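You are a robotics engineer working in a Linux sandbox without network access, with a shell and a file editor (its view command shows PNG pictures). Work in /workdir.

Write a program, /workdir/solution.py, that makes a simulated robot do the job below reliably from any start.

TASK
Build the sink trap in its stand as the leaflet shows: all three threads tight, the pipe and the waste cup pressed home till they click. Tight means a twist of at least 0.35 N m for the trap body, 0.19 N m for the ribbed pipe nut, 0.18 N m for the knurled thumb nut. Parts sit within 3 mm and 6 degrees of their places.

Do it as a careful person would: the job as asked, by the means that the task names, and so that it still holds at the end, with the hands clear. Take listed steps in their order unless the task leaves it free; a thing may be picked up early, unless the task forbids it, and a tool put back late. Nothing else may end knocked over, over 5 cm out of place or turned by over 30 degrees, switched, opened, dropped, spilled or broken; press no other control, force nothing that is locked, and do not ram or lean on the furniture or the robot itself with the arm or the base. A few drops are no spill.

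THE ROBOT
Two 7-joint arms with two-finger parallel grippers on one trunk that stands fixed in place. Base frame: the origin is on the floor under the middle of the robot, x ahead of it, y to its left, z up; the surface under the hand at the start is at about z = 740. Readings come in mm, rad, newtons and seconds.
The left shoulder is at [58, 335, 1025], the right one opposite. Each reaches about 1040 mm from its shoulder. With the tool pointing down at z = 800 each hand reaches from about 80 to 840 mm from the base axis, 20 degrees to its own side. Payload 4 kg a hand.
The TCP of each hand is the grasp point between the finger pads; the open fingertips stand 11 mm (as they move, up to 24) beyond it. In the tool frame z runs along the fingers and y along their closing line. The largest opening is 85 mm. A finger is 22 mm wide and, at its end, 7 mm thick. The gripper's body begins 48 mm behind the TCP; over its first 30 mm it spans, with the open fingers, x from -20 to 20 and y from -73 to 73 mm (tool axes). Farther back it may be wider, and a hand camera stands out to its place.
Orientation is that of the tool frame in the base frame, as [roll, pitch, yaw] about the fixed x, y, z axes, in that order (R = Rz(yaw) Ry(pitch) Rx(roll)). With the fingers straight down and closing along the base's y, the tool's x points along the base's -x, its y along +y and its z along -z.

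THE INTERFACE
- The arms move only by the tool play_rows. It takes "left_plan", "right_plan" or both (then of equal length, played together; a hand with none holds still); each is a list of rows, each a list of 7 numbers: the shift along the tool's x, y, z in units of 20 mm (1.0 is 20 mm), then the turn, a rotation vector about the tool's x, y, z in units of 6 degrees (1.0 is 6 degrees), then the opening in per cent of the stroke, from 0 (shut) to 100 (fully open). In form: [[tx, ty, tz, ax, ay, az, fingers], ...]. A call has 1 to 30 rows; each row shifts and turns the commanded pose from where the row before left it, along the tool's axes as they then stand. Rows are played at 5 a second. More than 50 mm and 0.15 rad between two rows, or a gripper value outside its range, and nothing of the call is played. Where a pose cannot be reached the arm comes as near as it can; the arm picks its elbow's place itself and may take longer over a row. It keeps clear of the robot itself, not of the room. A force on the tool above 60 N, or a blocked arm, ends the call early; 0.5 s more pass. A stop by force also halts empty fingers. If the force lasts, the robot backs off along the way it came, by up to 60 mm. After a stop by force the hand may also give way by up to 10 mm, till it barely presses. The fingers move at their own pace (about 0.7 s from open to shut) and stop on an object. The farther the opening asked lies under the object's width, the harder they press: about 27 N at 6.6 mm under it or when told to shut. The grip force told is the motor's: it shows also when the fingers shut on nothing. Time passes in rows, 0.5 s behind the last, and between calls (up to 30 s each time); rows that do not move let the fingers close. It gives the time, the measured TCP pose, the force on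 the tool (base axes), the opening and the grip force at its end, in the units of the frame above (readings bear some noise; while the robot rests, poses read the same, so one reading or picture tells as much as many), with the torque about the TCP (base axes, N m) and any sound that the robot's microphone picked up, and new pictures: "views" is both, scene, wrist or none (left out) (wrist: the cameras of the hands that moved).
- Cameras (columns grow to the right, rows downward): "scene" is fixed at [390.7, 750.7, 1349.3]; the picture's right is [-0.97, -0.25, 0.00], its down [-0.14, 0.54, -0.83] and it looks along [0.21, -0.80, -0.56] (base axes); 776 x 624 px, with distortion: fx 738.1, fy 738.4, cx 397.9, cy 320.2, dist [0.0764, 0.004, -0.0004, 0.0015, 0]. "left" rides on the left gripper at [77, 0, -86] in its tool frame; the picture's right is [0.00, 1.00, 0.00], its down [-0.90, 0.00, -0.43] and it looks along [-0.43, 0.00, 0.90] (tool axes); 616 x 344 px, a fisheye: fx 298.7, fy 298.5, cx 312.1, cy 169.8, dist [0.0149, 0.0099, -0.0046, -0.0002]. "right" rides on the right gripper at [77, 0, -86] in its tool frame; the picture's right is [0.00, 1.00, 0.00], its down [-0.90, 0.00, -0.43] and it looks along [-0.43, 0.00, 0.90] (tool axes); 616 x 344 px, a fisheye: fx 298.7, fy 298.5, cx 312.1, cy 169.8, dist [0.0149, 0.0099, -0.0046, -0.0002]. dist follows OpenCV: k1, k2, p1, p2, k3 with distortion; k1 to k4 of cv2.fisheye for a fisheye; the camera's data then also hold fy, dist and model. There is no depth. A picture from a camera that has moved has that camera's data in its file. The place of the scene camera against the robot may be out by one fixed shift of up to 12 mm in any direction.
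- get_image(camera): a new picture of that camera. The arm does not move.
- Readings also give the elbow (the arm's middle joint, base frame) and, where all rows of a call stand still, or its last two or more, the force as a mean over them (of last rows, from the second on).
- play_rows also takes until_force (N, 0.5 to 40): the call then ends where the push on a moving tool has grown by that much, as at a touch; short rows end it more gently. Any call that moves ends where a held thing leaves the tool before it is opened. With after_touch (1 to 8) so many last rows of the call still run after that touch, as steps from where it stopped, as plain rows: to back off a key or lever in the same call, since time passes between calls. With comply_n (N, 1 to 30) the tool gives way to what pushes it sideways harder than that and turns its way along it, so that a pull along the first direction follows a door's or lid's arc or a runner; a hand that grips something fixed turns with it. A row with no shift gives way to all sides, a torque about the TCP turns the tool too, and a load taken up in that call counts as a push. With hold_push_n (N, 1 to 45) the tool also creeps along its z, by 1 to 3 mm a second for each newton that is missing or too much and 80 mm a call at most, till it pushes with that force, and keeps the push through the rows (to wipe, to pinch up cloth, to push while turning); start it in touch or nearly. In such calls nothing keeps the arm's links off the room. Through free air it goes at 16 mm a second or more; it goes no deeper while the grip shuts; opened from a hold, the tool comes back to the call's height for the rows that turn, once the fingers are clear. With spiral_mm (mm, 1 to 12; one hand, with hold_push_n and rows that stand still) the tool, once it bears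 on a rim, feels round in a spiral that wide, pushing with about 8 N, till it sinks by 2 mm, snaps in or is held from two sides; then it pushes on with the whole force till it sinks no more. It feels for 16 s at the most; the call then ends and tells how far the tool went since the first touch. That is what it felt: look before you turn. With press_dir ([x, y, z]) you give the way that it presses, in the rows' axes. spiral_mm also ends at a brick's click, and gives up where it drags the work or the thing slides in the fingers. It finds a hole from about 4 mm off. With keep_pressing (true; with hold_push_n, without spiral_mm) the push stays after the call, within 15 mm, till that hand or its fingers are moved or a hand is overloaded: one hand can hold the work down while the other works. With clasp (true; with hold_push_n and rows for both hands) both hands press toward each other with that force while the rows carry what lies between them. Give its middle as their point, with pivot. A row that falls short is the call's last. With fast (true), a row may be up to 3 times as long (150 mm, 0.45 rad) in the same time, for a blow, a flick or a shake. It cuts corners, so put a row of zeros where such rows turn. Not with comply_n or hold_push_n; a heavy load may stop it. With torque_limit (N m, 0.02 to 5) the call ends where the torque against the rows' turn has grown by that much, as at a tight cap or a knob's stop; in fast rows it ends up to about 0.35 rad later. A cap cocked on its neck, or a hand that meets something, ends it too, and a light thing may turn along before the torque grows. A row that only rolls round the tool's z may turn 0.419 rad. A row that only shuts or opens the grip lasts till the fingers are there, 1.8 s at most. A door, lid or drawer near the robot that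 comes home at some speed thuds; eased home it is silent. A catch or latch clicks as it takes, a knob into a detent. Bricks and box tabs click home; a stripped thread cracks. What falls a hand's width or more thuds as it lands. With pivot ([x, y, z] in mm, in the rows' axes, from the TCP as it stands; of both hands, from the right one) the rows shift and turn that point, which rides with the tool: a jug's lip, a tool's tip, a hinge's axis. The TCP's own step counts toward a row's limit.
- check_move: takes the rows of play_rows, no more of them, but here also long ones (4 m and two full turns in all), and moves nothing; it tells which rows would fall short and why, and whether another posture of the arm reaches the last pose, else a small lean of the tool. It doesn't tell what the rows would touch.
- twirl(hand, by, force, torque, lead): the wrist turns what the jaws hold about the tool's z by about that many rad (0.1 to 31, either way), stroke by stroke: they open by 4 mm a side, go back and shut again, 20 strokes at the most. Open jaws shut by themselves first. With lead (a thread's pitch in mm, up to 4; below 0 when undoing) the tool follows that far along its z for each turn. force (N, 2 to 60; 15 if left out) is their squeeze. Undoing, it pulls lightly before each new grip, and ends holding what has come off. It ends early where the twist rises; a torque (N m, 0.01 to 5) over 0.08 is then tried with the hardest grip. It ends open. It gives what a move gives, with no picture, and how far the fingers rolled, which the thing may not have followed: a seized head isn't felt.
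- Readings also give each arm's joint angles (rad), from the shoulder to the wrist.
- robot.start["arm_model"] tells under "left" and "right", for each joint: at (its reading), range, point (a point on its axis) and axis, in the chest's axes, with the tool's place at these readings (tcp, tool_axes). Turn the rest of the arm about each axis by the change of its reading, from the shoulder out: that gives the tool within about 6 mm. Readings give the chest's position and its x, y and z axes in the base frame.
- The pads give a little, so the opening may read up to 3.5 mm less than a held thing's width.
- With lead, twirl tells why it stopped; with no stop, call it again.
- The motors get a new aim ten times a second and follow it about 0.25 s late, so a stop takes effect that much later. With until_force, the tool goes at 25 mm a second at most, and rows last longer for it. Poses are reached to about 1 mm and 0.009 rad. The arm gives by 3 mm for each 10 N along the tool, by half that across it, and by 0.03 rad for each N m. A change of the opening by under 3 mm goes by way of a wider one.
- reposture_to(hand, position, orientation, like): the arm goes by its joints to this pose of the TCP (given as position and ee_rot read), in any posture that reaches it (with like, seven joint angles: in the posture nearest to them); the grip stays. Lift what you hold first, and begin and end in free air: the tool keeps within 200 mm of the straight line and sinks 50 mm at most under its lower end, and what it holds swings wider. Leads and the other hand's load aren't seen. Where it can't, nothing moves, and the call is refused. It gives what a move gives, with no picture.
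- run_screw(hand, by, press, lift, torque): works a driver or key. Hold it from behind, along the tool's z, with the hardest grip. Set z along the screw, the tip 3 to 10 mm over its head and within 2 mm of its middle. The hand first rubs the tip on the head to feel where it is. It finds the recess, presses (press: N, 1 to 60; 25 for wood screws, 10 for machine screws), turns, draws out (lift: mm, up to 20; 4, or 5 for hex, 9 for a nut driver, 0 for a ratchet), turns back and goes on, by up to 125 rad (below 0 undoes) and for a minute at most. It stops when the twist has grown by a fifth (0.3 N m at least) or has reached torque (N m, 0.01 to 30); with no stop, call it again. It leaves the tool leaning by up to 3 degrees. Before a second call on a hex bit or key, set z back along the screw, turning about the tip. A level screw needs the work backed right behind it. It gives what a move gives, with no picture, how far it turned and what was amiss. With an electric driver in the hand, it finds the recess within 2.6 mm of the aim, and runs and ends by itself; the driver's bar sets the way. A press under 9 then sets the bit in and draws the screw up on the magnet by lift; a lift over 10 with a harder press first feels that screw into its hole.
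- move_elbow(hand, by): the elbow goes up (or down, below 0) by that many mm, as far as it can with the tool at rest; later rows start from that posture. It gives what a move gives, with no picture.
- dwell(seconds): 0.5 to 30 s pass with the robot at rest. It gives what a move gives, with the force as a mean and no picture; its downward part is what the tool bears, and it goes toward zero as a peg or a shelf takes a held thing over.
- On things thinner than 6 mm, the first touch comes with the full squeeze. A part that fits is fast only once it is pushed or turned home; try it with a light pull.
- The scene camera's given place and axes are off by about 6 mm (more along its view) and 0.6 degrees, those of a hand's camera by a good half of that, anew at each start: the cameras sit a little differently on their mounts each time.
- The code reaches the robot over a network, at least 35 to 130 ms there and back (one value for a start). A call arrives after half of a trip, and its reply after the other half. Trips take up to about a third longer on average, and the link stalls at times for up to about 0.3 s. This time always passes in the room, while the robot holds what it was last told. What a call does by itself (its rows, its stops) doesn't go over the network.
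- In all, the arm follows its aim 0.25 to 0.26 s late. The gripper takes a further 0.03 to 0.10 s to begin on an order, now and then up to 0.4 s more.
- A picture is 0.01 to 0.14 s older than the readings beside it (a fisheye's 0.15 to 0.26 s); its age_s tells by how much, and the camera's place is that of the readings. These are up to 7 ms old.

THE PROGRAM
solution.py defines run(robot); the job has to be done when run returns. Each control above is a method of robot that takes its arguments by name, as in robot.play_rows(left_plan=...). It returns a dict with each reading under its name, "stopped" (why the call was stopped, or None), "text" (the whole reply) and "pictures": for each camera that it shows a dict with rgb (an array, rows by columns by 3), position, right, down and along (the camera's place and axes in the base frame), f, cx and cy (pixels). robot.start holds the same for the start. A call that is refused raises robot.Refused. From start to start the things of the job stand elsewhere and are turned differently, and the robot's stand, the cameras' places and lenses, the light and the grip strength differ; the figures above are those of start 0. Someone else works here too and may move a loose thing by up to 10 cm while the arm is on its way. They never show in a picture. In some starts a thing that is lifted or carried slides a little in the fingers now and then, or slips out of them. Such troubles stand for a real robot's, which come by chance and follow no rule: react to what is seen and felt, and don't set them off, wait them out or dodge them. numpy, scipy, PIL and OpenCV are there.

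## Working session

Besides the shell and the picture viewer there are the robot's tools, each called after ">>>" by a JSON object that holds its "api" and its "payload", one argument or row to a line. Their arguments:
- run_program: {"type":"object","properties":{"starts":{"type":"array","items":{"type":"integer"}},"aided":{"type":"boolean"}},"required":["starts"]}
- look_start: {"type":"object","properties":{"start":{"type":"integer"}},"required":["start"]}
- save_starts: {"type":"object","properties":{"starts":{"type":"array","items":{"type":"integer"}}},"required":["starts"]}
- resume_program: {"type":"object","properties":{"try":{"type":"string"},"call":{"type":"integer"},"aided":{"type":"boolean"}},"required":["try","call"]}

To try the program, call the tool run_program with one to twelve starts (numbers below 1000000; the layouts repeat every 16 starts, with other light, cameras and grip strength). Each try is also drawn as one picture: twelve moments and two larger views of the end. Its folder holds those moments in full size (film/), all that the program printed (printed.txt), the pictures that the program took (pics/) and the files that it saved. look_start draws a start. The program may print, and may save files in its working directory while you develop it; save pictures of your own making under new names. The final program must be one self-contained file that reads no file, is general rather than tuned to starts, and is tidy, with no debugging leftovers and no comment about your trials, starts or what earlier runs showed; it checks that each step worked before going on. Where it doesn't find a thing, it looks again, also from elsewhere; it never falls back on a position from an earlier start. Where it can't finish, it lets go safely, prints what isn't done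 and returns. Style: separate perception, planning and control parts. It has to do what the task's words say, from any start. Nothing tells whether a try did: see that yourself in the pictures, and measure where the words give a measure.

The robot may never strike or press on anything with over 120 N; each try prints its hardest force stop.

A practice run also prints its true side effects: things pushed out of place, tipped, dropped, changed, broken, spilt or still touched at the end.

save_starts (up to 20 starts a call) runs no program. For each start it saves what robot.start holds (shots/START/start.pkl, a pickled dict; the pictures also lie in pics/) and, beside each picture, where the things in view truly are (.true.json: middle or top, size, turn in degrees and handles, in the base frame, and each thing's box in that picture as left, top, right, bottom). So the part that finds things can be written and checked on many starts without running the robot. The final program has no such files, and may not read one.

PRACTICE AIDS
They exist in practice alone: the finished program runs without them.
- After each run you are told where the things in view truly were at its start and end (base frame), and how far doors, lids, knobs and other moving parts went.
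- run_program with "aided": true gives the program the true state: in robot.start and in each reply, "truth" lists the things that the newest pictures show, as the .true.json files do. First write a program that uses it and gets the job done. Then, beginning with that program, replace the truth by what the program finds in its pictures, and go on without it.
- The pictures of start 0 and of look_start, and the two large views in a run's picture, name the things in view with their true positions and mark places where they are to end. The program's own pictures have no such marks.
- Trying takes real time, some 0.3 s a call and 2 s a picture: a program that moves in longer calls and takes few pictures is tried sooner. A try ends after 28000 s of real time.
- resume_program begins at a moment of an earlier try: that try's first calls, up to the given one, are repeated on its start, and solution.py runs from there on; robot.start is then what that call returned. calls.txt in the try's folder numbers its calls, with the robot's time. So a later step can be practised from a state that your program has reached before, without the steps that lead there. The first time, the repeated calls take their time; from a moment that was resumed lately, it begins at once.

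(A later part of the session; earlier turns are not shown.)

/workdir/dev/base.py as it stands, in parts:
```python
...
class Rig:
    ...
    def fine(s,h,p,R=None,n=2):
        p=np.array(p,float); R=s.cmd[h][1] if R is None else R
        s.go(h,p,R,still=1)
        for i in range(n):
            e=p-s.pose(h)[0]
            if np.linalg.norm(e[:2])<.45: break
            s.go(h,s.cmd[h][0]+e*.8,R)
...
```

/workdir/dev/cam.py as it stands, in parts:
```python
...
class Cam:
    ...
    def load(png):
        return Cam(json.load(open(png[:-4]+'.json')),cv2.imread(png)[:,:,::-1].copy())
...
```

```bash
cd /workdir
mkdir -p src; cat > src/a_head.py <<'E'
"""Builds the sink trap in its stand.

Parts of this file: the parts' shapes, geometry, perception, planning, control, the job.
Lengths are in mm, angles in degrees and forces in newtons, all in the base frame.
"""
import itertools
from dataclasses import dataclass, field, replace

import cv2
import numpy as np
from scipy import ndimage
from scipy.spatial.transform import Rotation

UP = np.array([0.0, 0.0, 1.0])


class Trouble(Exception):
    """A step did not come out as planned."""


E
cat > src/c_geom.py <<'E'
# ---------------------------------------------------------------- geometry

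def unit(v):
    v = np.asarray(v, float)
    return v / np.maximum(np.linalg.norm(v, axis=-1, keepdims=True), 1e-9)


def turn(rotvec):
    """The rotation matrix of a rotation vector in degrees."""
    return Rotation.from_rotvec(np.radians(rotvec)).as_matrix()


def heading(angle):
    return np.array([np.cos(np.radians(angle)), np.sin(np.radians(angle)), 0.0])


def bearing(v):
    return float(np.degrees(np.arctan2(v[1], v[0])))


def wrap(angle, period=360.0):
    return (angle + period / 2) % period - period / 2


def angle_between(a, b):
    return float(np.degrees(np.arccos(np.clip(unit(a) @ unit(b), -1, 1))))


def swing(a, b):
    """The shortest rotation that takes direction a to direction b."""
    normal = np.cross(a, b)
    if np.linalg.norm(normal) < 1e-9:
        normal = np.cross(a, [1.0, 0.3, 0.0])
    return turn(unit(normal) * angle_between(a, b))


FINGERS_DOWN = np.diag([-1.0, 1.0, -1.0])


@dataclass(frozen=True)
class Pose:
    """A hand's pose: fingers down, turned by yaw (not wrapped), then leaned towards `lean`."""
    p: np.ndarray
    yaw: float
    lean: tuple = (0.0, 0.0)

    @property
    def R(self):
        return turn([self.lean[1], -self.lean[0], 0]) @ turn(UP * self.yaw) @ FINGERS_DOWN

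    @staticmethod
    def of(p, R, near_yaw):
        lean = unit(R[:2, 2]) * angle_between(R[:, 2], -UP)
        flat = turn([lean[1], -lean[0], 0]).T @ R @ FINGERS_DOWN
        return Pose(np.array(p, float), near_yaw + wrap(bearing(flat[:, 0]) - near_yaw), tuple(lean))

    def moved(self, shift):
        return replace(self, p=self.p + shift)

    def backed(self, distance):
        return self.moved(-self.R[:, 2] * distance)

    def at_height(self, z):
        return self.moved(UP * (z - self.p[2]))

    def towards(self, other, share):
        lean = np.add(self.lean, np.subtract(other.lean, self.lean) * share)
        return Pose(self.p + (other.p - self.p) * share, self.yaw + (other.yaw - self.yaw) * share, tuple(lean))


def finger_reach(opening):
    """How far the fingertips stand beyond the TCP: they swing forward as they close."""
    return 57.15 * np.sqrt(1 - ((opening / 2 - 5) / 57.15) ** 2) - 32.5


E
cat > dev/col.py <<'E'
import pickle
SH={'left':np.array([58,335,1025.]),'right':np.array([58,-335,1025.])}; SG={'left':1,'right':-1}
class Rig:
    def __init__(s,r):
        s.r=r; s.last=r.start; s.truth={}; s.log=[]; s.aim={}; s.op={'left':100,'right':100}
        s.note(r.start,'start')
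        for h in SH: s.aim[h]=s.pose(h,0)
    def pose(s,h,y=None): return Pose.of(s.last[h+'_position'],Rotation.from_euler('xyz',s.last[h+'_ee_rot']).as_matrix(),s.aim[h].yaw if y is None else y)
    def note(s,rep,tag=None):
        s.last=rep
        for t in rep.get('truth') or []: s.truth[t['name']]=t
        for c,p in (rep.get('pictures') or {}).items():
            q=dict(p); q['rgb']=cv2.imencode('.png',p['rgb'])[1]
            s.log.append(dict(tag=tag,cam=c,pic=q,rep={k:v for k,v in rep.items() if k not in('pictures','truth')},truth=dict(s.truth)))
        ex=[l for l in rep['text'].split('\n') if not l.startswith(('left_','right_','chest','time')) and 'joints allow' not in l]
        if ex and tag!='start': print(tag,ex)
        return rep
    def rows(s,h,b,n):
        a=s.aim[h]; out=[]; t=np.linspace(0,1,n+1); t=.5*t+.5*(3*t*t-2*t**3)
        for t0,t1 in zip(t,t[1:]):
            p,q=a.towards(b,t0),a.towards(b,t1); R=p.R
            out.append([*map(float,R.T@(q.p-p.p)/20),*map(float,np.degrees(Rotation.from_matrix(R.T@q.R).as_rotvec())/6),s.op[h]])
        return out
    def go(s,goals,still=0,tag=None,step=38,**k):
        n=1
        for h,b in goals.items():
            a=s.aim[h]; n=max(n,np.linalg.norm(b.p-a.p)/step,(abs(b.yaw-a.yaw)+np.linalg.norm(np.subtract(b.lean,a.lean)))/6.6)
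        n=int(np.ceil(n)); plans={h+'_plan':s.rows(h,b,n)+[[0]*6+[s.op[h]]]*still for h,b in goals.items()}
        N=n+still; views=k.pop('views',None)
        for i in range(0,N,30):
            kk=dict(k)
            if views and i+30>=N: kk['views']=views
            rep=s.note(s.r.play_rows(**{a:b[i:i+30] for a,b in plans.items()},**kk),tag)
            if rep['stopped']: break
        for h,b in goals.items():
            m=s.pose(h,b.yaw if not rep['stopped'] else None); e=m.p-b.p
            s.aim[h]=m if rep['stopped'] or np.linalg.norm(e)>5 else b
            if tag: print(tag,h,'t',rep['time'],'err',e.round(1),'yaw',round(m.yaw),'j7',rep[h+'_joint angles'][6],'elbow',rep[h+'_elbow'],'F',rep[h+'_force'],'op',rep[h+'_opening'])
        return rep
def reach(h,P): return np.linalg.norm(P.backed(309.5).p-SH[h])
def over(h,c,rel,back):
    b=bearing(c-SH[h])
    for L in (0,8,16,24,32):
        P=Pose(c,b+SG[h]*rel,tuple(heading(b)[:2]*L))
        if max(reach(h,P),reach(h,P.backed(back)))<720: return P
    return P
def travel(g,h,P,z=900,**k):
    a=g.aim[h]
    if a.p[2]<z-3 and np.linalg.norm((a.p-P.p)[:2])>20: g.go({h:a.backed(z-a.p[2])})
    if P.p[2]<z-3 and np.linalg.norm((a.p-P.p)[:2])>20: g.go({h:P.backed(z-P.p[2])})
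    return g.go({h:P},**k)
def run(robot):
    g=Rig(robot); rng=np.random.default_rng(1)
    for i,(x,y,z,yaw,L) in enumerate([(430,120,1050,5,0),(450,330,1050,45,0),(650,330,1020,170,22),(650,130,1020,170,22)]):
        g.go({h:Pose(np.array([x,y*SG[h],z],float),yaw*SG[h],(L,0)) for h in SH},still=2,views='wrist',tag='survey%d'%i)
    park={h:Pose(np.array([480,360*SG[h],1020.]),130*SG[h]) for h in SH}
    g.go(park,tag='park')
    C=lambda n:np.array(g.truth[n]['centre'],float)
    parts=[n for n in g.truth if 'board' not in n and 'leaflet' not in n and 'linen' not in n and 'tray' not in n and 'cabinet' not in n]
    print(parts)
    for h,ring in(('left','bowl seal'),('right','sink gasket')):
        c=C(ring); b=bearing(c-SH[h])
        for i,(rel,ox,oy,z) in enumerate([(60,0,0,860),(120,50,40,900),(180,-10,-30,860),(240,50,-40,900),(300,0,30,860)]):
            P=Pose(np.array([c[0],c[1],z]),b+SG[h]*rel); P=P.moved(-P.R@[ox,oy,0])
            if reach(h,P)>720: P=replace(P,lean=tuple(heading(b)[:2]*10))
            travel(g,h,P,z=860,still=2,views='wrist',tag='cal%d'%i)
        for n in sorted([n for n in parts if (C(n)[1]>0)==(h=='left')],key=lambda n:C(n)[1]):
            c=C(n); c[2]=max(g.truth[n]['foot_top_z'][1]+70,855); P=over(h,c,rng.uniform(110,250),45)
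            c0=C(n); P=replace(P,p=c0-P.R[:,2]*(c[2]-c0[2])/-P.R[2,2])
            travel(g,h,P,z=870,still=2,views='wrist',tag='hover '+n)
        travel(g,h,park[h],z=900)
    S=C('trap stand'); bd=C('green drying board'); h='left' if S[1]>0 else 'right'
    best=None
    for x in range(360,600,10):
        for y in range(-100,101,10):
            if bd[0]-155-72<x<bd[0]-155+50: continue
            cl=min(np.hypot(max(abs(C(n)[0]-x)-65,0),max(abs(C(n)[1]-y)-75,0))-max(g.truth[n]['size'][:2])/2 for n in parts if n!='trap stand')
            cost=np.hypot(x-520,y)+10*max(0,25-cl)
            if best is None or cost<best[0]: best=(cost,x,y,cl)
    print('spot',best); D=np.array([best[1],best[2],0.]); D[2]=(747 if D[0]>bd[0]-155 else 740)+22
    b=bearing(S-SH[h]); dyaw=wrap(90-g.truth['trap stand']['yaw'],180)
    yaw=b+SG[h]*(90 if dyaw*SG[h]>0 else 270); off=-heading(b)*34
    g.op[h]=42/.85; P=Pose(S+off+UP*(4+finger_reach(15)),yaw)
    travel(g,h,P.backed(70),z=880,tag='pre',still=2,views='wrist'); g.go({h:P},still=1,tag='at')
    g.op[h]=0; g.go({h:P},tag='shut'); g.go({h:P.backed(90)},still=3,tag='lift',views='wrist'); print(g.truth['trap stand'],g.last[h+'_moment'],g.last.get(h+'_mean force'))
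    Q=Pose(D+turn(UP*dyaw)@off+UP*(4+finger_reach(15)),yaw+dyaw)
    g.go({h:Q.backed(90)},tag='carry'); g.go({h:Q.backed(10)}); print(g.truth['trap stand']); g.go({h:Q.backed(-8)},step=2,until_force=5,tag='set')
    g.op[h]=42/.85; g.go({h:g.aim[h]},tag='open'); print(g.truth['trap stand']); g.op[h]=42/.85; g.go({h:g.aim[h].backed(60)}); g.op[h]=100
    for i,rel in enumerate((110,230)):
        g.go({h:Pose(D+UP*(100+30*i),b+SG[h]*rel)},still=2,views='wrist',tag='hover trap stand')
    pickle.dump(g.log,open('log.pkl','wb'))
E
cat src/a_head.py src/c_geom.py dev/col.py > solution.py
```

```text
(no output)
```

>>> {"api": "run_program", "payload": {
  "starts": [6,3,2,0],
  "aided": true
}}

```text
start 6: the program ran to its end; ended at 124 s after 61 calls; force stops 0; side effects: none; picture: runs/031_start6/film.png
truly, at the start (base frame, mm): trap stand middle [742.0, 282.0, 769.0], turned -49.0 degrees; trap bowl middle [527.0, 98.0, 778.0], turned -43.0 degrees; bowl seal middle [705.0, 120.0, 756.0], turned -90.0 degrees; pipe seal middle [745.0, -190.0, 757.0], turned -90.0 degrees; sink gasket middle [650.0, -310.0, 756.0], turned -90.0 degrees; steel waste flange middle [413.0, -157.0, 748.0], turned -102.0 degrees; trap body middle [578.0, 319.0, 781.0], turned -141.0 degrees; inlet pipe middle [773.0, -74.0, 786.0], turned 17.0 degrees; ribbed pipe nut middle [791.0, 79.0, 756.0], turned 134.0 degrees; waste cup middle [563.0, -129.0, 771.0], turned 76.0 degrees; knurled thumb nut middle [644.0, 7.0, 762.0], turned -114.0 degrees; linen tray middle [620.0, 690.0, 754.0], turned -90.0 degrees; green drying board middle [655.0, -40.0, 747.0], turned -90.0 degrees
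truly, at the end (base frame, mm): trap stand middle [420.0, -19.0, 762.0], turned -89.0 degrees; trap bowl middle [527.0, 98.0, 778.0], turned -43.0 degrees; bowl seal middle [705.0, 120.0, 756.0], turned -90.0 degrees; pipe seal middle [745.0, -190.0, 757.0], turned -90.0 degrees; sink gasket middle [650.0, -310.0, 756.0], turned -90.0 degrees; steel waste flange middle [413.0, -157.0, 748.0], turned -102.0 degrees; trap body middle [578.0, 319.0, 781.0], turned -141.0 degrees; inlet pipe middle [773.0, -74.0, 786.0], turned 17.0 degrees; ribbed pipe nut middle [791.0, 79.0, 756.0], turned 134.0 degrees; waste cup middle [563.0, -129.0, 771.0], turned 76.0 degrees; knurled thumb nut middle [644.0, 7.0, 762.0], turned -114.0 degrees; green drying board middle [655.0, -40.0, 747.0], turned -90.0 degrees
4 right t 66.6 err [-0.8  0.1 -1.1] yaw -298 j7 -1.754 elbow [391.5, -241.5, 1269.9] F [-0.5, -1.0, 0.3] op 85.5
hover sink gasket right t 71.7 err [-1.3  0.2 -0.8] yaw -224 j7 -0.618 elbow [368.7, -273.5, 1302.8] F [0.0, -0.3, 0.6] op 85.5
hover pipe seal right t 76.8 err [-0.2 -1.3 -0.5] yaw -155 j7 0.258 elbow [398.1, -261.6, 1265.2] F [-0.4, -0.8, 0.5] op 85.5
hover steel waste flange right t 81.2 err [-0.5  0.3  0.6] yaw -160 j7 -0.058 elbow [224.9, -243.7, 1399.7] F [-0.4, 0.4, -0.6] op 85.5
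hover waste cup right t 86.1 err [-0.4 -1.3 -0.8] yaw -92 j7 1.023 elbow [333.2, -267.8, 1337.1] F [-0.2, 0.4, 0.4] op 85.5
hover inlet pipe right t 91.9 err [ 0.8  0.6 -1.4] yaw -195 j7 -0.504 elbow [371.8, -195.3, 1273.6] F [-0.7, 0.2, -0.3] op 85.5
spot (np.float64(101.9803902718557), 420, -20, np.float64(30.608235708594876))
pre left t 102.1 err [-0.   1.  -1.5] yaw 265 j7 -1.087 elbow [416.7, 164.1, 1173.8] F [0.1, -0.2, 0.1] op 42.5
at left t 103.3 err [ 0.4  0.3 -1.2] yaw 265 j7 -1.044 elbow [424.6, 153.8, 1132.8] F [-0.7, 0.0, -0.8] op 42.5
shut left t 104.5 err [ 0.5  0.3 -1.2] yaw 265 j7 -1.042 elbow [424.6, 153.8, 1132.8] F [1.3, 1.1, 0.2] op 15.6
lift left t 106.3 err [ 0.6  0.3 -1.5] yaw 265 j7 -1.105 elbow [418.6, 167.6, 1177.6] F [0.3, -0.3, -2.6] op 15.6
{'name': 'trap stand', 'centre': [742.0, 282.0, 859.0], 'size': [150.0, 130.0, 44.0], 'yaw': -49.0, 'tilt': 0, 'foot_top_z': [836.0, 881.0]} [0.0, 0.11, -0.02] [-0.31, -0.07, -2.96]
carry left t 109.4 err [ 1.2  3.9 -1.5] yaw 225 j7 -0.679 elbow [88.8, -19.8, 1255.0] F [0.5, 0.0, -3.0] op 15.6
{'name': 'trap stand', 'centre': [421.0, -17.0, 772.0], 'size': [150.0, 130.0, 44.0], 'yaw': -90.0, 'tilt': 0, 'foot_top_z': [750.0, 795.0]}
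set ["stopped in row 7 (left hand): the force on the tool changed by as much as was asked; the commanded pose now lies on the row's line, as far along as the tool got"]
set left t 112.7 err [0.7 0.6 6.9] yaw 225 j7 -0.595 elbow [105.7, -45.3, 1208.3] F [0.5, 0.9, -2.8] op 15.6
open left t 113.7 err [ 0.  -0.1  0.1] yaw 225 j7 -0.595 elbow [105.7, -45.3, 1208.3] F [-1.2, -0.2, -0.3] op 41.8
{'name': 'trap stand', 'centre': [420.0, -19.0, 762.0], 'size': [150.0, 130.0, 44.0], 'yaw': -89.0, 'tilt': 0, 'foot_top_z': [740.0, 784.0]}
hover trap stand left t 119.5 err [ 0.9 -0.3  0.7] yaw 106 j7 1.129 elbow [145.7, 34.2, 1311.3] F [-0.2, 0.2, -0.3] op 85.0
hover trap stand left t 124.3 err [0.6 0.4 1.1] yaw 225 j7 -0.771 elbow [108.4, -21.0, 1248.5] F [-0.3, 0.2, 0.0] op 85.0

start 3: the program ran to its end; ended at 138 s after 59 calls; force stops 0; side effects: none; picture: runs/031_start3/film.png
truly, at the start (base frame, mm): trap stand middle [729.0, -98.0, 769.0], turned 64.0 degrees; trap bowl middle [512.0, 8.0, 778.0], turned -11.0 degrees; bowl seal middle [705.0, 70.0, 756.0], turned -90.0 degrees; pipe seal middle [745.0, -240.0, 757.0], turned -90.0 degrees; sink gasket middle [650.0, -360.0, 756.0], turned -90.0 degrees; steel waste flange middle [522.0, -88.0, 754.0], turned 153.0 degrees; trap body middle [531.0, 230.0, 781.0], turned -29.0 degrees; inlet pipe middle [624.0, 151.0, 786.0], turned -46.0 degrees; ribbed pipe nut middle [618.0, 75.0, 756.0], turned 80.0 degrees; waste cup middle [792.0, -435.0, 771.0], turned -132.0 degrees; knurled thumb nut middle [708.0, -429.0, 762.0], turned 36.0 degrees; green drying board middle [655.0, -90.0, 747.0], turned -90.0 degrees
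truly, at the end (base frame, mm): trap stand middle [389.0, -1.0, 762.0], turned 89.0 degrees; trap bowl middle [512.0, 8.0, 778.0], turned -11.0 degrees; bowl seal middle [705.0, 70.0, 756.0], turned -90.0 degrees; pipe seal middle [745.0, -240.0, 757.0], turned -90.0 degrees; sink gasket middle [650.0, -360.0, 756.0], turned -90.0 degrees; steel waste flange middle [522.0, -88.0, 754.0], turned 153.0 degrees; trap body middle [531.0, 230.0, 781.0], turned -29.0 degrees; inlet pipe middle [624.0, 151.0, 786.0], turned -46.0 degrees; ribbed pipe nut middle [618.0, 75.0, 756.0], turned 80.0 degrees; waste cup middle [792.0, -435.0, 771.0], turned -132.0 degrees; green drying board middle [655.0, -90.0, 747.0], turned -90.0 degrees; linen tray middle [620.0, 640.0, 754.0], turned -90.0 degrees
cup right t 81.8 err [ 0.1  0.1 -0.4] yaw -177 j7 0.188 elbow [427.1, -389.8, 1221.8] F [0.6, 0.0, 0.0] op 85.2
hover knurled thumb nut right t 86.5 err [ 0.1 -0.5  0.2] yaw -234 j7 -0.724 elbow [411.9, -369.6, 1251.9] F [0.1, 0.0, 0.2] op 85.2
hover sink gasket right t 91.1 err [-0.2 -0.8  0.1] yaw -170 j7 0.176 elbow [366.8, -367.9, 1308.2] F [-0.8, 0.3, -0.2] op 85.2
hover pipe seal right t 94.7 err [-1.  0.  1.] yaw -179 j7 -0.122 elbow [435.0, -289.5, 1208.0] F [-0.8, 0.4, 0.6] op 85.2
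hover trap stand right t 100.3 err [-0.7  0.2  0.9] yaw -94 j7 1.031 elbow [407.9, -257.0, 1253.4] F [0.2, 0.1, 0.2] op 85.2
hover steel waste flange right t 106.1 err [-0.7 -0.4  0.3] yaw -187 j7 -0.562 elbow [292.6, -200.6, 1348.3] F [-0.5, 0.8, -0.9] op 85.2
spot (np.float64(130.0), 390, 0, np.float64(27.5))
pre right t 115.2 err [-0.9 -0.4  0.6] yaw -250 j7 -1.477 elbow [396.4, -190.8, 1232.2] F [0.3, -0.3, -0.1] op 42.2
at right t 116.5 err [-0.2  0.   0.6] yaw -250 j7 -1.464 elbow [411.6, -186.5, 1211.3] F [-0.4, -0.2, -0.2] op 42.2
shut right t 117.7 err [-0.   0.2  1. ] yaw -250 j7 -1.463 elbow [411.6, -186.5, 1211.3] F [0.7, 1.2, 0.7] op 15.0
lift right t 119.5 err [-1.3 -0.4  1.3] yaw -251 j7 -1.482 elbow [397.8, -191.6, 1238.5] F [-0.3, 0.2, -3.2] op 15.0
{'name': 'trap stand', 'centre': [727.0, -99.0, 859.0], 'size': [150.0, 130.0, 44.0], 'yaw': 63.0, 'tilt': 0, 'foot_top_z': [837.0, 881.0]} [-0.05, 0.09, -0.02] [-0.07, 0.02, -2.46]
carry right t 122.1 err [-0.2 -1.   1.5] yaw -225 j7 -1.484 elbow [191.9, -183.7, 1397.5] F [0.0, 0.1, -2.9] op 15.0
{'name': 'trap stand', 'centre': [388.0, -1.0, 771.0], 'size': [150.0, 130.0, 44.0], 'yaw': 89.0, 'tilt': 0, 'foot_top_z': [748.0, 793.0]}
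set ["stopped in row 7 (right hand): the force on the tool changed by as much as was asked; the commanded pose now lies on the row's line, as far along as the tool got"]
set right t 125.3 err [-1.1 -0.6  9.1] yaw -225 j7 -1.456 elbow [230.5, -141.5, 1358.5] F [0.4, -0.9, -2.9] op 15.0
open right t 126.5 err [0.3 0.3 0.2] yaw -225 j7 -1.456 elbow [230.5, -141.5, 1358.5] F [0.4, 0.0, -0.7] op 42.3
{'name': 'trap stand', 'centre': [389.0, -1.0, 762.0], 'size': [150.0, 130.0, 44.0], 'yaw': 89.0, 'tilt': 0, 'foot_top_z': [740.0, 784.0]}
hover trap stand right t 132.9 err [0.4 0.3 0. ] yaw -91 j7 0.449 elbow [284.6, -227.1, 1365.7] F [0.5, 0.3, -0.5] op 85.3
hover trap stand right t 137.7 err [-0.1  0.3 -0.1] yaw -210 j7 -1.285 elbow [210.0, -179.7, 1387.1] F [-0.3, 0.3, 1.4] op 85.3

start 2: the program ran to its end; ended at 138 s after 59 calls; force stops 0; side effects: none; picture: runs/031_start2/film.png
truly, at the start (base frame, mm): trap stand middle [459.0, -188.0, 766.0], turned 70.0 degrees; trap bowl middle [484.0, 186.0, 775.0], turned 117.0 degrees; bowl seal middle [705.0, 170.0, 756.0], turned -90.0 degrees; pipe seal middle [745.0, -140.0, 757.0], turned -90.0 degrees; sink gasket middle [650.0, -260.0, 756.0], turned -90.0 degrees; steel waste flange middle [792.0, -329.0, 754.0], turned 7.0 degrees; trap body middle [693.0, 287.0, 781.0], turned 179.0 degrees; inlet pipe middle [771.0, 134.0, 786.0], turned 50.0 degrees; ribbed pipe nut middle [669.0, -160.0, 756.0], turned 93.0 degrees; waste cup middle [693.0, -358.0, 771.0], turned -171.0 degrees; knurled thumb nut middle [778.0, -201.0, 762.0], turned 53.0 degrees; green drying board middle [655.0, 10.0, 747.0], turned -90.0 degrees
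truly, at the end (base frame, mm): trap stand middle [550.0, -1.0, 769.0], turned 88.0 degrees; trap bowl middle [484.0, 186.0, 775.0], turned 117.0 degrees; bowl seal middle [705.0, 170.0, 756.0], turned -90.0 degrees; pipe seal middle [745.0, -140.0, 757.0], turned -90.0 degrees; sink gasket middle [650.0, -260.0, 756.0], turned -90.0 degrees; trap body middle [693.0, 287.0, 781.0], turned 179.0 degrees; inlet pipe middle [771.0, 134.0, 786.0], turned 50.0 degrees; ribbed pipe nut middle [669.0, -160.0, 756.0], turned 93.0 degrees; waste cup middle [693.0, -358.0, 771.0], turned -171.0 degrees; green drying board middle [655.0, 10.0, 747.0], turned -90.0 degrees; sink trap leaflet middle [932.0, 7.0, 873.0], turned -89.0 degrees
t t 81.8 err [ 1.4 -1.   0.5] yaw -169 j7 0.08 elbow [431.8, -372.6, 1218.1] F [0.8, 0.1, -1.1] op 85.1
hover sink gasket right t 86.3 err [1.2 0.1 0.6] yaw -219 j7 -0.881 elbow [375.4, -324.1, 1300.2] F [0.0, 0.4, 0.2] op 85.1
hover knurled thumb nut right t 91.2 err [-0.5 -0.8  0.8] yaw -157 j7 0.091 elbow [430.8, -311.0, 1223.9] F [0.9, 0.2, 0.3] op 85.1
hover trap stand right t 95.6 err [-1.3  0.1  0.8] yaw -167 j7 -0.354 elbow [272.2, -318.3, 1390.6] F [0.3, -0.4, -0.2] op 85.1
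hover ribbed pipe nut right t 100.4 err [ 0.2 -0.3  0. ] yaw -98 j7 0.885 elbow [415.4, -328.7, 1251.0] F [-1.3, 0.5, 1.3] op 85.1
hover pipe seal right t 106.4 err [-1.2  0.2 -0.1] yaw -199 j7 -0.726 elbow [411.7, -275.3, 1249.9] F [0.4, 0.1, -0.8] op 85.1
spot (np.float64(30.0), 550, 0, np.float64(76.20253224224305))
pre right t 116.1 err [-0.7 -1.8 -0.1] yaw -250 j7 -1.684 elbow [238.1, -302.9, 1408.4] F [0.9, 0.7, -0.6] op 41.8
at right t 117.3 err [ 0.8 -1.4  0.6] yaw -250 j7 -1.716 elbow [289.7, -282.7, 1373.4] F [0.2, -0.4, 0.3] op 41.8
shut right t 118.5 err [ 0.6 -1.2  1. ] yaw -250 j7 -1.716 elbow [288.6, -283.4, 1375.0] F [-1.0, 1.0, 0.9] op 15.4
lift right t 120.3 err [ 0.9 -1.1  1.9] yaw -250 j7 -1.658 elbow [225.1, -302.9, 1412.2] F [-0.1, 0.8, -2.4] op 15.4
{'name': 'trap stand', 'centre': [459.0, -189.0, 857.0], 'size': [150.0, 130.0, 44.0], 'yaw': 68.0, 'tilt': 2, 'foot_top_z': [831.0, 883.0]} [0.02, 0.07, -0.01] [0.03, 0.04, -2.17]
carry right t 122.1 err [-0.9 -1.   1. ] yaw -230 j7 -1.6 elbow [315.0, -214.6, 1336.2] F [1.1, 1.3, -3.8] op 15.4
{'name': 'trap stand', 'centre': [549.0, 0.0, 777.0], 'size': [150.0, 130.0, 44.0], 'yaw': 88.0, 'tilt': 2, 'foot_top_z': [752.0, 803.0]}
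set ["stopped in row 7 (right hand): the force on the tool changed by as much as was asked; the commanded pose now lies on the row's line, as far along as the tool got"]
set right t 125.3 err [ 0.4 -0.4 11.1] yaw -230 j7 -1.641 elbow [349.6, -199.2, 1300.2] F [-0.7, 0.1, -3.3] op 15.4
open right t 126.5 err [-0.2  0.9  0.1] yaw -230 j7 -1.642 elbow [349.6, -199.2, 1300.2] F [-0.4, 0.8, 1.6] op 41.9
{'name': 'trap stand', 'centre': [550.0, -1.0, 769.0], 'size': [150.0, 130.0, 44.0], 'yaw': 88.0, 'tilt': 0, 'foot_top_z': [747.0, 791.0]}
hover trap stand right t 132.8 err [-1.2  0.1 -0.3] yaw -90 j7 0.548 elbow [397.5, -259.6, 1268.3] F [0.0, 0.4, -0.5] op 85.3
hover trap stand right t 137.8 err [-0.1 -0.4  0.1] yaw -210 j7 -1.288 elbow [340.4, -213.2, 1314.2] F [0.5, -0.4, 0.5] op 85.3

start 0: the program ran to its end; ended at 139 s after 59 calls; force stops 0; side effects: none; picture: runs/031_start0/film.png
truly, at the start (base frame, mm): trap stand middle [565.0, -65.0, 769.0], turned -33.0 degrees; trap bowl middle [773.0, 216.0, 778.0], turned 50.0 degrees; bowl seal middle [705.0, 120.0, 756.0], turned -90.0 degrees; pipe seal middle [745.0, -190.0, 757.0], turned -90.0 degrees; sink gasket middle [650.0, -310.0, 756.0], turned -90.0 degrees; steel waste flange middle [450.0, -363.0, 748.0], turned 76.0 degrees; trap body middle [698.0, 350.0, 781.0], turned -34.0 degrees; inlet pipe middle [439.0, 100.0, 755.0], turned -89.0 degrees; ribbed pipe nut middle [734.0, -337.0, 756.0], turned -82.0 degrees; waste cup middle [822.0, -306.0, 768.0], turned 94.0 degrees; knurled thumb nut middle [783.0, 1.0, 762.0], turned 110.0 degrees; green drying board middle [655.0, -40.0, 747.0], turned -90.0 degrees
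truly, at the end (base frame, mm): trap stand middle [550.0, 0.0, 769.0], turned -90.0 degrees; trap bowl middle [773.0, 216.0, 778.0], turned 50.0 degrees; bowl seal middle [705.0, 120.0, 756.0], turned -90.0 degrees; pipe seal middle [745.0, -190.0, 757.0], turned -90.0 degrees; sink gasket middle [650.0, -310.0, 756.0], turned -90.0 degrees; steel waste flange middle [450.0, -363.0, 748.0], turned 76.0 degrees; trap body middle [698.0, 350.0, 781.0], turned -34.0 degrees; inlet pipe middle [439.0, 100.0, 755.0], turned -89.0 degrees; ribbed pipe nut middle [734.0, -337.0, 756.0], turned -82.0 degrees; waste cup middle [822.0, -306.0, 768.0], turned 94.0 degrees; knurled thumb nut middle [783.0, 1.0, 762.0], turned 110.0 degrees; green drying board middle [655.0, -40.0, 747.0], turned -90.0 degrees; sink trap leaflet middle [936.0, -17.0, 873.0], turned -92.0 degrees
waste flange right t 86.3 err [0.4 0.  0. ] yaw -173 j7 -0.115 elbow [243.7, -416.7, 1395.2] F [0.5, 0.6, -0.7] op 85.1
hover ribbed pipe nut right t 90.8 err [ 0.5 -0.9 -0.4] yaw -226 j7 -0.852 elbow [426.0, -360.7, 1228.6] F [0.1, 0.0, 0.4] op 85.1
hover sink gasket right t 95.7 err [-0.5  0.1 -1. ] yaw -165 j7 -0.003 elbow [376.4, -389.6, 1296.7] F [-0.3, 1.0, -0.1] op 85.1
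hover waste cup right t 98.8 err [-0.9  0.  -0.5] yaw -185 j7 -0.258 elbow [409.1, -366.2, 1254.5] F [-0.2, 0.1, 1.1] op 85.1
hover pipe seal right t 103.5 err [-0.6  0.  -0.3] yaw -102 j7 0.888 elbow [421.5, -341.1, 1243.8] F [-0.4, 0.2, -0.2] op 85.1
hover trap stand right t 109.3 err [ 0.6 -0.8  0.6] yaw -187 j7 -0.764 elbow [345.8, -233.9, 1316.7] F [0.3, 0.8, 0.1] op 85.1
spot (np.float64(30.0), 550, 0, np.float64(36.354560450833695))
pre right t 117.3 err [ 0.1 -0.5 -1. ] yaw -62 j7 1.115 elbow [370.3, -312.2, 1310.2] F [-0.5, -1.4, 0.2] op 42.4
at right t 118.6 err [0.4 0.3 0. ] yaw -62 j7 1.065 elbow [394.7, -302.1, 1278.8] F [-0.2, 1.1, 0.4] op 42.4
shut right t 119.8 err [0.4 0.3 0.3] yaw -62 j7 1.066 elbow [396.0, -305.2, 1280.2] F [0.8, 0.1, -0.3] op 15.8
lift right t 121.7 err [-0.7  0.5 -0.2] yaw -62 j7 1.122 elbow [367.1, -318.9, 1314.5] F [0.2, 1.6, -2.7] op 15.8
{'name': 'trap stand', 'centre': [564.0, -65.0, 859.0], 'size': [150.0, 130.0, 44.0], 'yaw': -33.0, 'tilt': 0, 'foot_top_z': [836.0, 881.0]} [-0.01, 0.07, -0.02] [-0.02, 0.02, -2.44]
carry right t 124.2 err [-0.6 -0.6 -0.6] yaw -119 j7 0.147 elbow [346.5, -221.3, 1311.4] F [0.2, -0.4, -2.8] op 15.8
{'name': 'trap stand', 'centre': [549.0, 2.0, 779.0], 'size': [150.0, 130.0, 44.0], 'yaw': -90.0, 'tilt': 1, 'foot_top_z': [757.0, 802.0]}
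set ["stopped in row 7 (right hand): the force on the tool changed by as much as was asked; the commanded pose now lies on the row's line, as far along as the tool got"]
set right t 127.6 err [ 0.1 -0.4  8.3] yaw -119 j7 0.11 elbow [372.3, -202.4, 1277.0] F [-0.3, 0.2, -2.3] op 15.8
open right t 128.8 err [-0.4  1.   0.4] yaw -119 j7 0.11 elbow [372.3, -202.4, 1277.0] F [1.1, 0.4, 0.4] op 42.0
{'name': 'trap stand', 'centre': [550.0, 0.0, 769.0], 'size': [150.0, 130.0, 44.0], 'yaw': -90.0, 'tilt': 0, 'foot_top_z': [747.0, 791.0]}
hover trap stand right t 133.7 err [-0.6  0.1  0.7] yaw -82 j7 0.777 elbow [377.2, -241.0, 1285.5] F [0.1, 0.9, 0.6] op 85.0
hover trap stand right t 138.6 err [-0.2  0.9  0.5] yaw -202 j7 -1.056 elbow [324.3, -188.5, 1319.5] F [0.2, 0.0, -0.7] op 85.0
```

```bash
cd /workdir; ls -d runs/03*; cut -c1-230 runs/031_start6/printed.txt; ls -la --time-style=full-iso runs/03[1-4]*/printed.txt runs/03[1-4]*/log.pkl
```

```text
runs/030_start11
runs/031_start0
runs/031_start2
runs/031_start3
runs/031_start6
survey0 left t 2.7 err [-0.2  1.  -0.3] yaw 5 j7 -3.012 elbow [122.5, 58.5, 1339.0] F [-1.1, -0.3, 0.5] op 85.3
survey0 right t 2.7 err [-0.2 -0.2  0.3] yaw -5 j7 2.314 elbow [207.1, -335.4, 1418.5] F [0.3, -0.3, 0.9] op 85.5
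survey1 left t 5.1 err [ 0.8 -1.2  1.3] yaw 45 j7 -3.065 elbow [245.3, 94.6, 1322.1] F [0.0, -0.1, -0.8] op 85.3
survey1 right t 5.1 err [ 1.   0.4 -0.1] yaw -45 j7 2.243 elbow [151.0, -370.9, 1435.4] F [0.2, 0.7, -0.1] op 85.5
survey2 ['left hand out of reach, approached as far as the arm can: row 5 (row 5: joint 6, 7 at its end (1 is at the shoulder); short by 8.0 mm and 0.087 rad)']
survey2 left t 6.8 err [-176.3    0.    25.5] yaw 60 j7 -3.061 elbow [344.9, 75.9, 1208.0] F [0.6, -0.8, 0.4] op 85.3
survey2 right t 6.8 err [-165.6   -1.4   25. ] yaw -66 j7 1.871 elbow [164.9, -372.7, 1430.4] F [-0.2, 0.5, 0.6] op 85.5
survey3 ['left hand out of reach, approached as far as the arm can: row 1 (row 1: joint 6, 7 at its end (1 is at the shoulder); short by 8.0 mm and 0.052 rad)']
survey3 left t 7.7 err [-176.5  200.1   24.8] yaw 61 j7 -3.067 elbow [340.5, 76.0, 1206.3] F [-0.3, 0.6, 0.4] op 85.3
survey3 right t 7.7 err [-161.5 -194.9   23.7] yaw -69 j7 1.812 elbow [166.1, -369.0, 1429.8] F [-0.1, -0.5, -0.3] op 85.5
park ['left hand out of reach, approached as far as the arm can: row 1 (row 1: joint 6, 7 at its end (1 is at the shoulder); short by 2.0 mm and 0.052 rad)']
park left t 8.5 err [ -7.7 -29.   24.5] yaw 61 j7 -3.061 elbow [340.4, 77.0, 1206.1] F [-0.2, 0.8, 0.5] op 85.3
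park right t 8.5 err [ 8.4 33.3 23.3] yaw -72 j7 1.761 elbow [163.4, -364.1, 1430.2] F [0.6, -0.4, -0.3] op 85.5
['trap stand', 'trap bowl', 'bowl seal', 'pipe seal', 'sink gasket', 'steel waste flange', 'trap body', 'inlet pipe', 'ribbed pipe nut', 'waste cup', 'knurled thumb nut']
cal0 ['left hand out of reach, approached as far as the arm can: row 1 (row 1: joint 6, 7 at its end (1 is at the shoulder); short by 13.0 mm and 0.0 rad)']
cal0 left t 9.3 err [-226.8  206.3  177.6] yaw 60 j7 -3.056 elbow [345.6, 71.8, 1199.1] F [-0.1, 0.5, 0.2] op 85.3
cal1 ['left hand out of reach, approached as far as the arm can: row 1 (row 1: joint 6, 7 at its end (1 is at the shoulder); short by 22.0 mm and 0.052 rad)']
cal1 left t 10.2 err [-255.2  148.6  137.8] yaw 60 j7 -3.06 elbow [345.6, 71.8, 1199.1] F [-0.8, 1.1, 0.1] op 85.3
cal2 ['left hand out of reach, approached as far as the arm can: row 1 (row 1: joint 6, 7 at its end (1 is at the shoulder); short by 14.0 mm and 0.07 rad)']
cal2 left t 11.1 err [-225.9  237.1  176.5] yaw 60 j7 -3.058 elbow [343.8, 73.5, 1198.3] F [0.3, 0.2, 0.4] op 85.3
cal3 ['left hand out of reach, approached as far as the arm can: row 1 (row 1: joint 6, 7 at its end (1 is at the shoulder); short by 8.0 mm and 0.052 rad)']
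cal3 left t 11.9 err [-215.3  268.4  135.6] yaw 60 j7 -3.065 elbow [346.4, 69.9, 1198.9] F [-0.2, 0.0, 0.1] op 85.3
cal4 ['left hand out of reach, approached as far as the arm can: row 1 (row 1: joint 6, 7 at its end (1 is at the shoulder); short by 6.0 mm and 0.052 rad)']
cal4 ['left hand out of reach, approached as far as the arm can: row 1 (row 1: joint 6, 7 at its end (1 is at the shoulder); short by 5.0 mm and 0.087 rad)']
cal4 left t 13.5 err [-199.   213.8  173.5] yaw 421 j7 -3.067 elbow [346.6, 69.2, 1198.2] F [1.2, -0.5, 1.3] op 85.3
hover knurled thumb nut left t 24.4 err [ 0.1  0.1 -2. ] yaw 152 j7 0.319 elbow [333.6, 61.4, 1194.5] F [0.0, -0.1, 0.3] op 85.3
hover ribbed pipe nut left t 29.8 err [ 0.8  0.1 -1.3] yaw 224 j7 -0.66 elbow [370.9, 93.0, 1178.1] F [0.0, 0.5, -0.6] op 85.3
hover trap bowl left t 35.9 err [ 0.4  0.7 -1.4] yaw 104 j7 1.347 elbow [244.6, 100.9, 1326.5] F [0.3, 0.6, 0.5] op 85.3
hover bowl seal left t 41.5 err [ 0.9 -0.4 -0.9] yaw 225 j7 -0.754 elbow [394.2, 117.9, 1167.9] F [0.3, 0.5, -0.2] op 85.3
hover trap stand left t 46.6 err [-0.1  0.8 -1.6] yaw 149 j7 0.752 elbow [434.6, 221.3, 1179.8] F [-0.5, 1.0, -0.5] op 85.3
hover trap body left t 49.5 err [ 0.4  0.2 -0.9] yaw 168 j7 0.822 elbow [331.5, 156.8, 1293.2] F [0.6, 0.3, -0.8] op 85.3
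cal0 right t 54.5 err [ 0.2  0.2 -2.5] yaw -58 j7 1.894 elbow [376.7, -382.4, 1298.2] F [0.5, 0.2, -0.2] op 85.5
cal1 right t 57.5 err [-0.8  1.1 -0.2] yaw -118 j7 1.019 elbow [314.0, -357.4, 1359.1] F [-0.7, 0.1, 0.6] op 85.5
cal2 right t 60.6 err [-0.3  0.5 -1.6] yaw -177 j7 0.127 elbow [377.4, -322.5, 1296.2] F [-0.4, -0.4, -0.9] op 85.5
cal3 right t 63.6 err [ 0.3  0.3 -0.8] yaw -237 j7 -0.869 elbow [313.2, -258.4, 1351.6] F [-0.9, 0.1, -0.7] op 85.5
cal4 right t 66.6 err [-0.8  0.1 -1.1] yaw -298 j7 -1.754 elbow [391.5, -241.5, 1269.9] F [-0.5, -1.0, 0.3] op 85.5
hover sink gasket right t 71.7 err [-1.3  0.2 -0.8] yaw -224 j7 -0.618 elbow [368.7, -273.5, 1302.8] F [0.0, -0.3, 0.6] op 85.5
hover pipe seal right t 76.8 err [-0.2 -1.3 -0.5] yaw -155 j7 0.258 elbow [398.1, -261.6, 1265.2] F [-0.4, -0.8, 0.5] op 85.5
hover steel waste flange right t 81.2 err [-0.5  0.3  0.6] yaw -160 j7 -0.058 elbow [224.9, -243.7, 1399.7] F [-0.4, 0.4, -0.6] op 85.5
hover waste cup right t 86.1 err [-0.4 -1.3 -0.8] yaw -92 j7 1.023 elbow [333.2, -267.8, 1337.1] F [-0.2, 0.4, 0.4] op 85.5
hover inlet pipe right t 91.9 err [ 0.8  0.6 -1.4] yaw -195 j7 -0.504 elbow [371.8, -195.3, 1273.6] F [-0.7, 0.2, -0.3] op 85.5
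spot (np.float64(101.9803902718557), 420, -20, np.float64(30.608235708594876))
pre left t 102.1 err [-0.   1.  -1.5] yaw 265 j7 -1.087 elbow [416.7, 164.1, 1173.8] F [0.1, -0.2, 0.1] op 42.5
at left t 103.3 err [ 0.4  0.3 -1.2] yaw 265 j7 -1.044 elbow [424.6, 153.8, 1132.8] F [-0.7, 0.0, -0.8] op 42.5
shut left t 104.5 err [ 0.5  0.3 -1.2] yaw 265 j7 -1.042 elbow [424.6, 153.8, 1132.8] F [1.3, 1.1, 0.2] op 15.6
lift left t 106.3 err [ 0.6  0.3 -1.5] yaw 265 j7 -1.105 elbow [418.6, 167.6, 1177.6] F [0.3, -0.3, -2.6] op 15.6
{'name': 'trap stand', 'centre': [742.0, 282.0, 859.0], 'size': [150.0, 130.0, 44.0], 'yaw': -49.0, 'tilt': 0, 'foot_top_z': [836.0, 881.0]} [0.0, 0.11, -0.02] [-0.31, -0.07, -2.96]
carry left t 109.4 err [ 1.2  3.9 -1.5] yaw 225 j7 -0.679 elbow [88.8, -19.8, 1255.0] F [0.5, 0.0, -3.0] op 15.6
{'name': 'trap stand', 'centre': [421.0, -17.0, 772.0], 'size': [150.0, 130.0, 44.0], 'yaw': -90.0, 'tilt': 0, 'foot_top_z': [750.0, 795.0]}
set ["stopped in row 7 (left hand): the force on the tool changed by as much as was asked; the commanded pose now lies on the row's line, as far along as the tool got"]
set left t 112.7 err [0.7 0.6 6.9] yaw 225 j7 -0.595 elbow [105.7, -45.3, 1208.3] F [0.5, 0.9, -2.8] op 15.6
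open left t 113.7 err [ 0.  -0.1  0.1] yaw 225 j7 -0.595 elbow [105.7, -45.3, 1208.3] F [-1.2, -0.2, -0.3] op 41.8
{'name': 'trap stand', 'centre': [420.0, -19.0, 762.0], 'size': [150.0, 130.0, 44.0], 'yaw': -89.0, 'tilt': 0, 'foot_top_z': [740.0, 784.0]}
hover trap stand left t 119.5 err [ 0.9 -0.3  0.7] yaw 106 j7 1.129 elbow [145.7, 34.2, 1311.3] F [-0.2, 0.2, -0.3] op 85.0
hover trap stand left t 124.3 err [0.6 0.4 1.1] yaw 225 j7 -0.771 elbow [108.4, -21.0, 1248.5] F [-0.3, 0.2, 0.0] op 85.0
-rw-r--r-- 1 agent agent 10653484 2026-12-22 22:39:45.088230049 +0000 runs/031_start0/log.pkl
-rw-r--r-- 1 agent agent     5573 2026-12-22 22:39:45.020230052 +0000 runs/031_start0/printed.txt
-rw-r--r-- 1 agent agent 10681325 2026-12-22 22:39:45.076230049 +0000 runs/031_start2/log.pkl
-rw-r--r-- 1 agent agent     5571 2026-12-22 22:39:44.964230054 +0000 runs/031_start2/printed.txt
-rw-r--r-- 1 agent agent 10610761 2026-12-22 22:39:45.080230049 +0000 runs/031_start3/log.pkl
-rw-r--r-- 1 agent agent     5572 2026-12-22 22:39:44.972230054 +0000 runs/031_start3/printed.txt
-rw-r--r-- 1 agent agent 10775681 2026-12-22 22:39:38.604230340 +0000 runs/031_start6/log.pkl
-rw-r--r-- 1 agent agent     7044 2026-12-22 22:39:38.568230341 +0000 runs/031_start6/printed.txt
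```

```bash
cd /workdir
python3 - <<'E'
import pickle,numpy as np,cv2
for s in range(16):
    d=pickle.load(open(f'/workdir/shots/{s}/start.pkl','rb'))
    print(s,*[(np.round(d[h+'_position']).astype(int).tolist(),np.round(d[h+'_joint angles'],1).tolist()) for h in('left','right')])
L=pickle.load(open('/workdir/runs/031_start0/log.pkl','rb'))
for e in L:
    if e['tag'] in('survey2','survey3','cal2'): print(e['tag'],e['cam'],e['rep'][e['cam']+'_joint angles'],e['rep'][e['cam']+'_elbow'])
def sheet(L,sel,out,cols,sc):
    ims=[]
    for e in L:
        if sel(e):
            im=cv2.imdecode(e['pic']['rgb'],1)[...,::-1].copy(); im=cv2.resize(im,None,fx=sc,fy=sc,interpolation=cv2.INTER_AREA); cv2.putText(im,e['tag']+' '+e['cam'],(3,14),0,.5,(0,0,255),1); ims.append(im)
    while len(ims)%cols: ims.append(ims[0]*0)
    cv2.imwrite(out,np.vstack([np.hstack(ims[i:i+cols]) for i in range(0,len(ims),cols)]))
sheet(L,lambda e:e['tag'].startswith('survey'),'/workdir/w/m.png',2,1)
E
```

```text
0 ([417, 193, 1085], [-0.4, 0.3, -1.0, 1.5, 0.3, 1.5, 2.5]) ([462, -285, 1057], [-0.7, 0.6, -1.4, 1.5, 0.6, 1.5, 2.4])
1 ([403, 221, 1098], [-0.7, 0.5, -1.5, 1.5, 0.5, 1.6, 2.3]) ([492, -231, 1061], [-0.5, 0.6, -1.2, 1.4, 0.5, 1.5, 2.5])
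2 ([441, 130, 1061], [0.1, 0.3, -0.5, 1.4, 0.2, 1.4, 2.5]) ([446, -311, 1095], [-0.8, 0.5, -1.5, 1.5, 0.5, 1.6, 2.5])
3 ([452, 86, 1040], [0.3, 0.4, -0.4, 1.4, 0.2, 1.4, 2.4]) ([489, -237, 1048], [-0.4, 0.5, -1.0, 1.4, 0.4, 1.4, 2.5])
4 ([456, 62, 1103], [0.4, 0.4, -0.4, 1.2, 0.1, 1.6, 2.4]) ([478, -259, 1045], [-0.6, 0.6, -1.3, 1.5, 0.6, 1.5, 2.4])
5 ([498, 218, 1062], [-0.0, 0.4, -0.4, 1.4, 0.1, 1.4, 2.8]) ([486, -243, 1044], [-0.5, 0.5, -1.1, 1.5, 0.5, 1.4, 2.5])
6 ([539, 397, 1008], [0.5, 0.6, 1.0, 1.4, -0.5, 1.4, -2.6]) ([440, -131, 1074], [-0.0, 0.4, -0.7, 1.4, 0.2, 1.5, 2.4])
7 ([453, 76, 1048], [0.4, 0.4, -0.3, 1.4, 0.1, 1.4, 2.5]) ([547, -382, 1032], [0.4, 0.5, 0.9, 1.3, -0.4, 1.5, -2.7])
8 ([510, 188, 1019], [-0.1, 0.5, -0.7, 1.4, 0.3, 1.4, 2.5]) ([426, -174, 1075], [-0.2, 0.3, -0.8, 1.5, 0.2, 1.4, 2.5])
9 ([432, 157, 1074], [0.0, 0.3, -0.6, 1.5, 0.2, 1.4, 2.5]) ([425, -177, 1080], [-0.2, 0.3, -0.8, 1.5, 0.2, 1.4, 2.5])
10 ([490, 234, 1054], [-0.3, 0.4, -0.7, 1.4, 0.3, 1.4, 2.7]) ([513, -179, 1044], [-0.2, 0.5, -0.8, 1.3, 0.4, 1.4, 2.5])
11 ([500, 213, 1040], [-0.3, 0.5, -0.9, 1.4, 0.4, 1.4, 2.5]) ([510, -188, 1003], [-0.2, 0.6, -0.9, 1.4, 0.4, 1.3, 2.5])
12 ([452, 86, 1068], [0.3, 0.4, -0.4, 1.3, 0.1, 1.4, 2.5]) ([456, -296, 1082], [-0.8, 0.6, -1.4, 1.5, 0.5, 1.6, 2.5])
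13 ([484, 248, 1010], [-0.2, 0.4, -0.6, 1.6, 0.2, 1.3, 2.7]) ([486, -244, 1053], [-0.5, 0.5, -1.1, 1.4, 0.5, 1.5, 2.5])
14 ([504, 204, 1004], [-0.2, 0.5, -0.7, 1.5, 0.3, 1.3, 2.6]) ([427, -172, 1067], [-0.2, 0.3, -0.8, 1.5, 0.2, 1.4, 2.5])
15 ([489, 238, 1013], [-0.2, 0.4, -0.5, 1.5, 0.2, 1.3, 2.7]) ([427, -171, 1067], [-0.2, 0.3, -0.8, 1.5, 0.2, 1.4, 2.5])
survey2 right [-0.34, 0.49, -0.536, 1.445, 0.356, 0.901, -0.089] [241.8, -398.1, 1398.1]
survey2 left [-0.148, 0.447, -0.223, 1.452, 0.14, 0.874, 0.07] [237.1, 362.5, 1404.1]
survey3 right [0.133, 0.576, -0.466, 1.286, 0.501, 1.026, -0.511] [287.0, -307.0, 1379.5]
survey3 left [0.286, 0.534, -0.19, 1.307, 0.305, 0.976, -0.389] [266.2, 274.4, 1389.4]
cal2 left [0.283, 1.127, -0.298, 0.586, 0.272, 1.45, -0.126] [426.2, 234.0, 1207.4]
cal2 right [-0.188, 0.885, -0.367, 1.147, 0.307, 1.162, -0.127] [377.0, -395.7, 1293.3]
```

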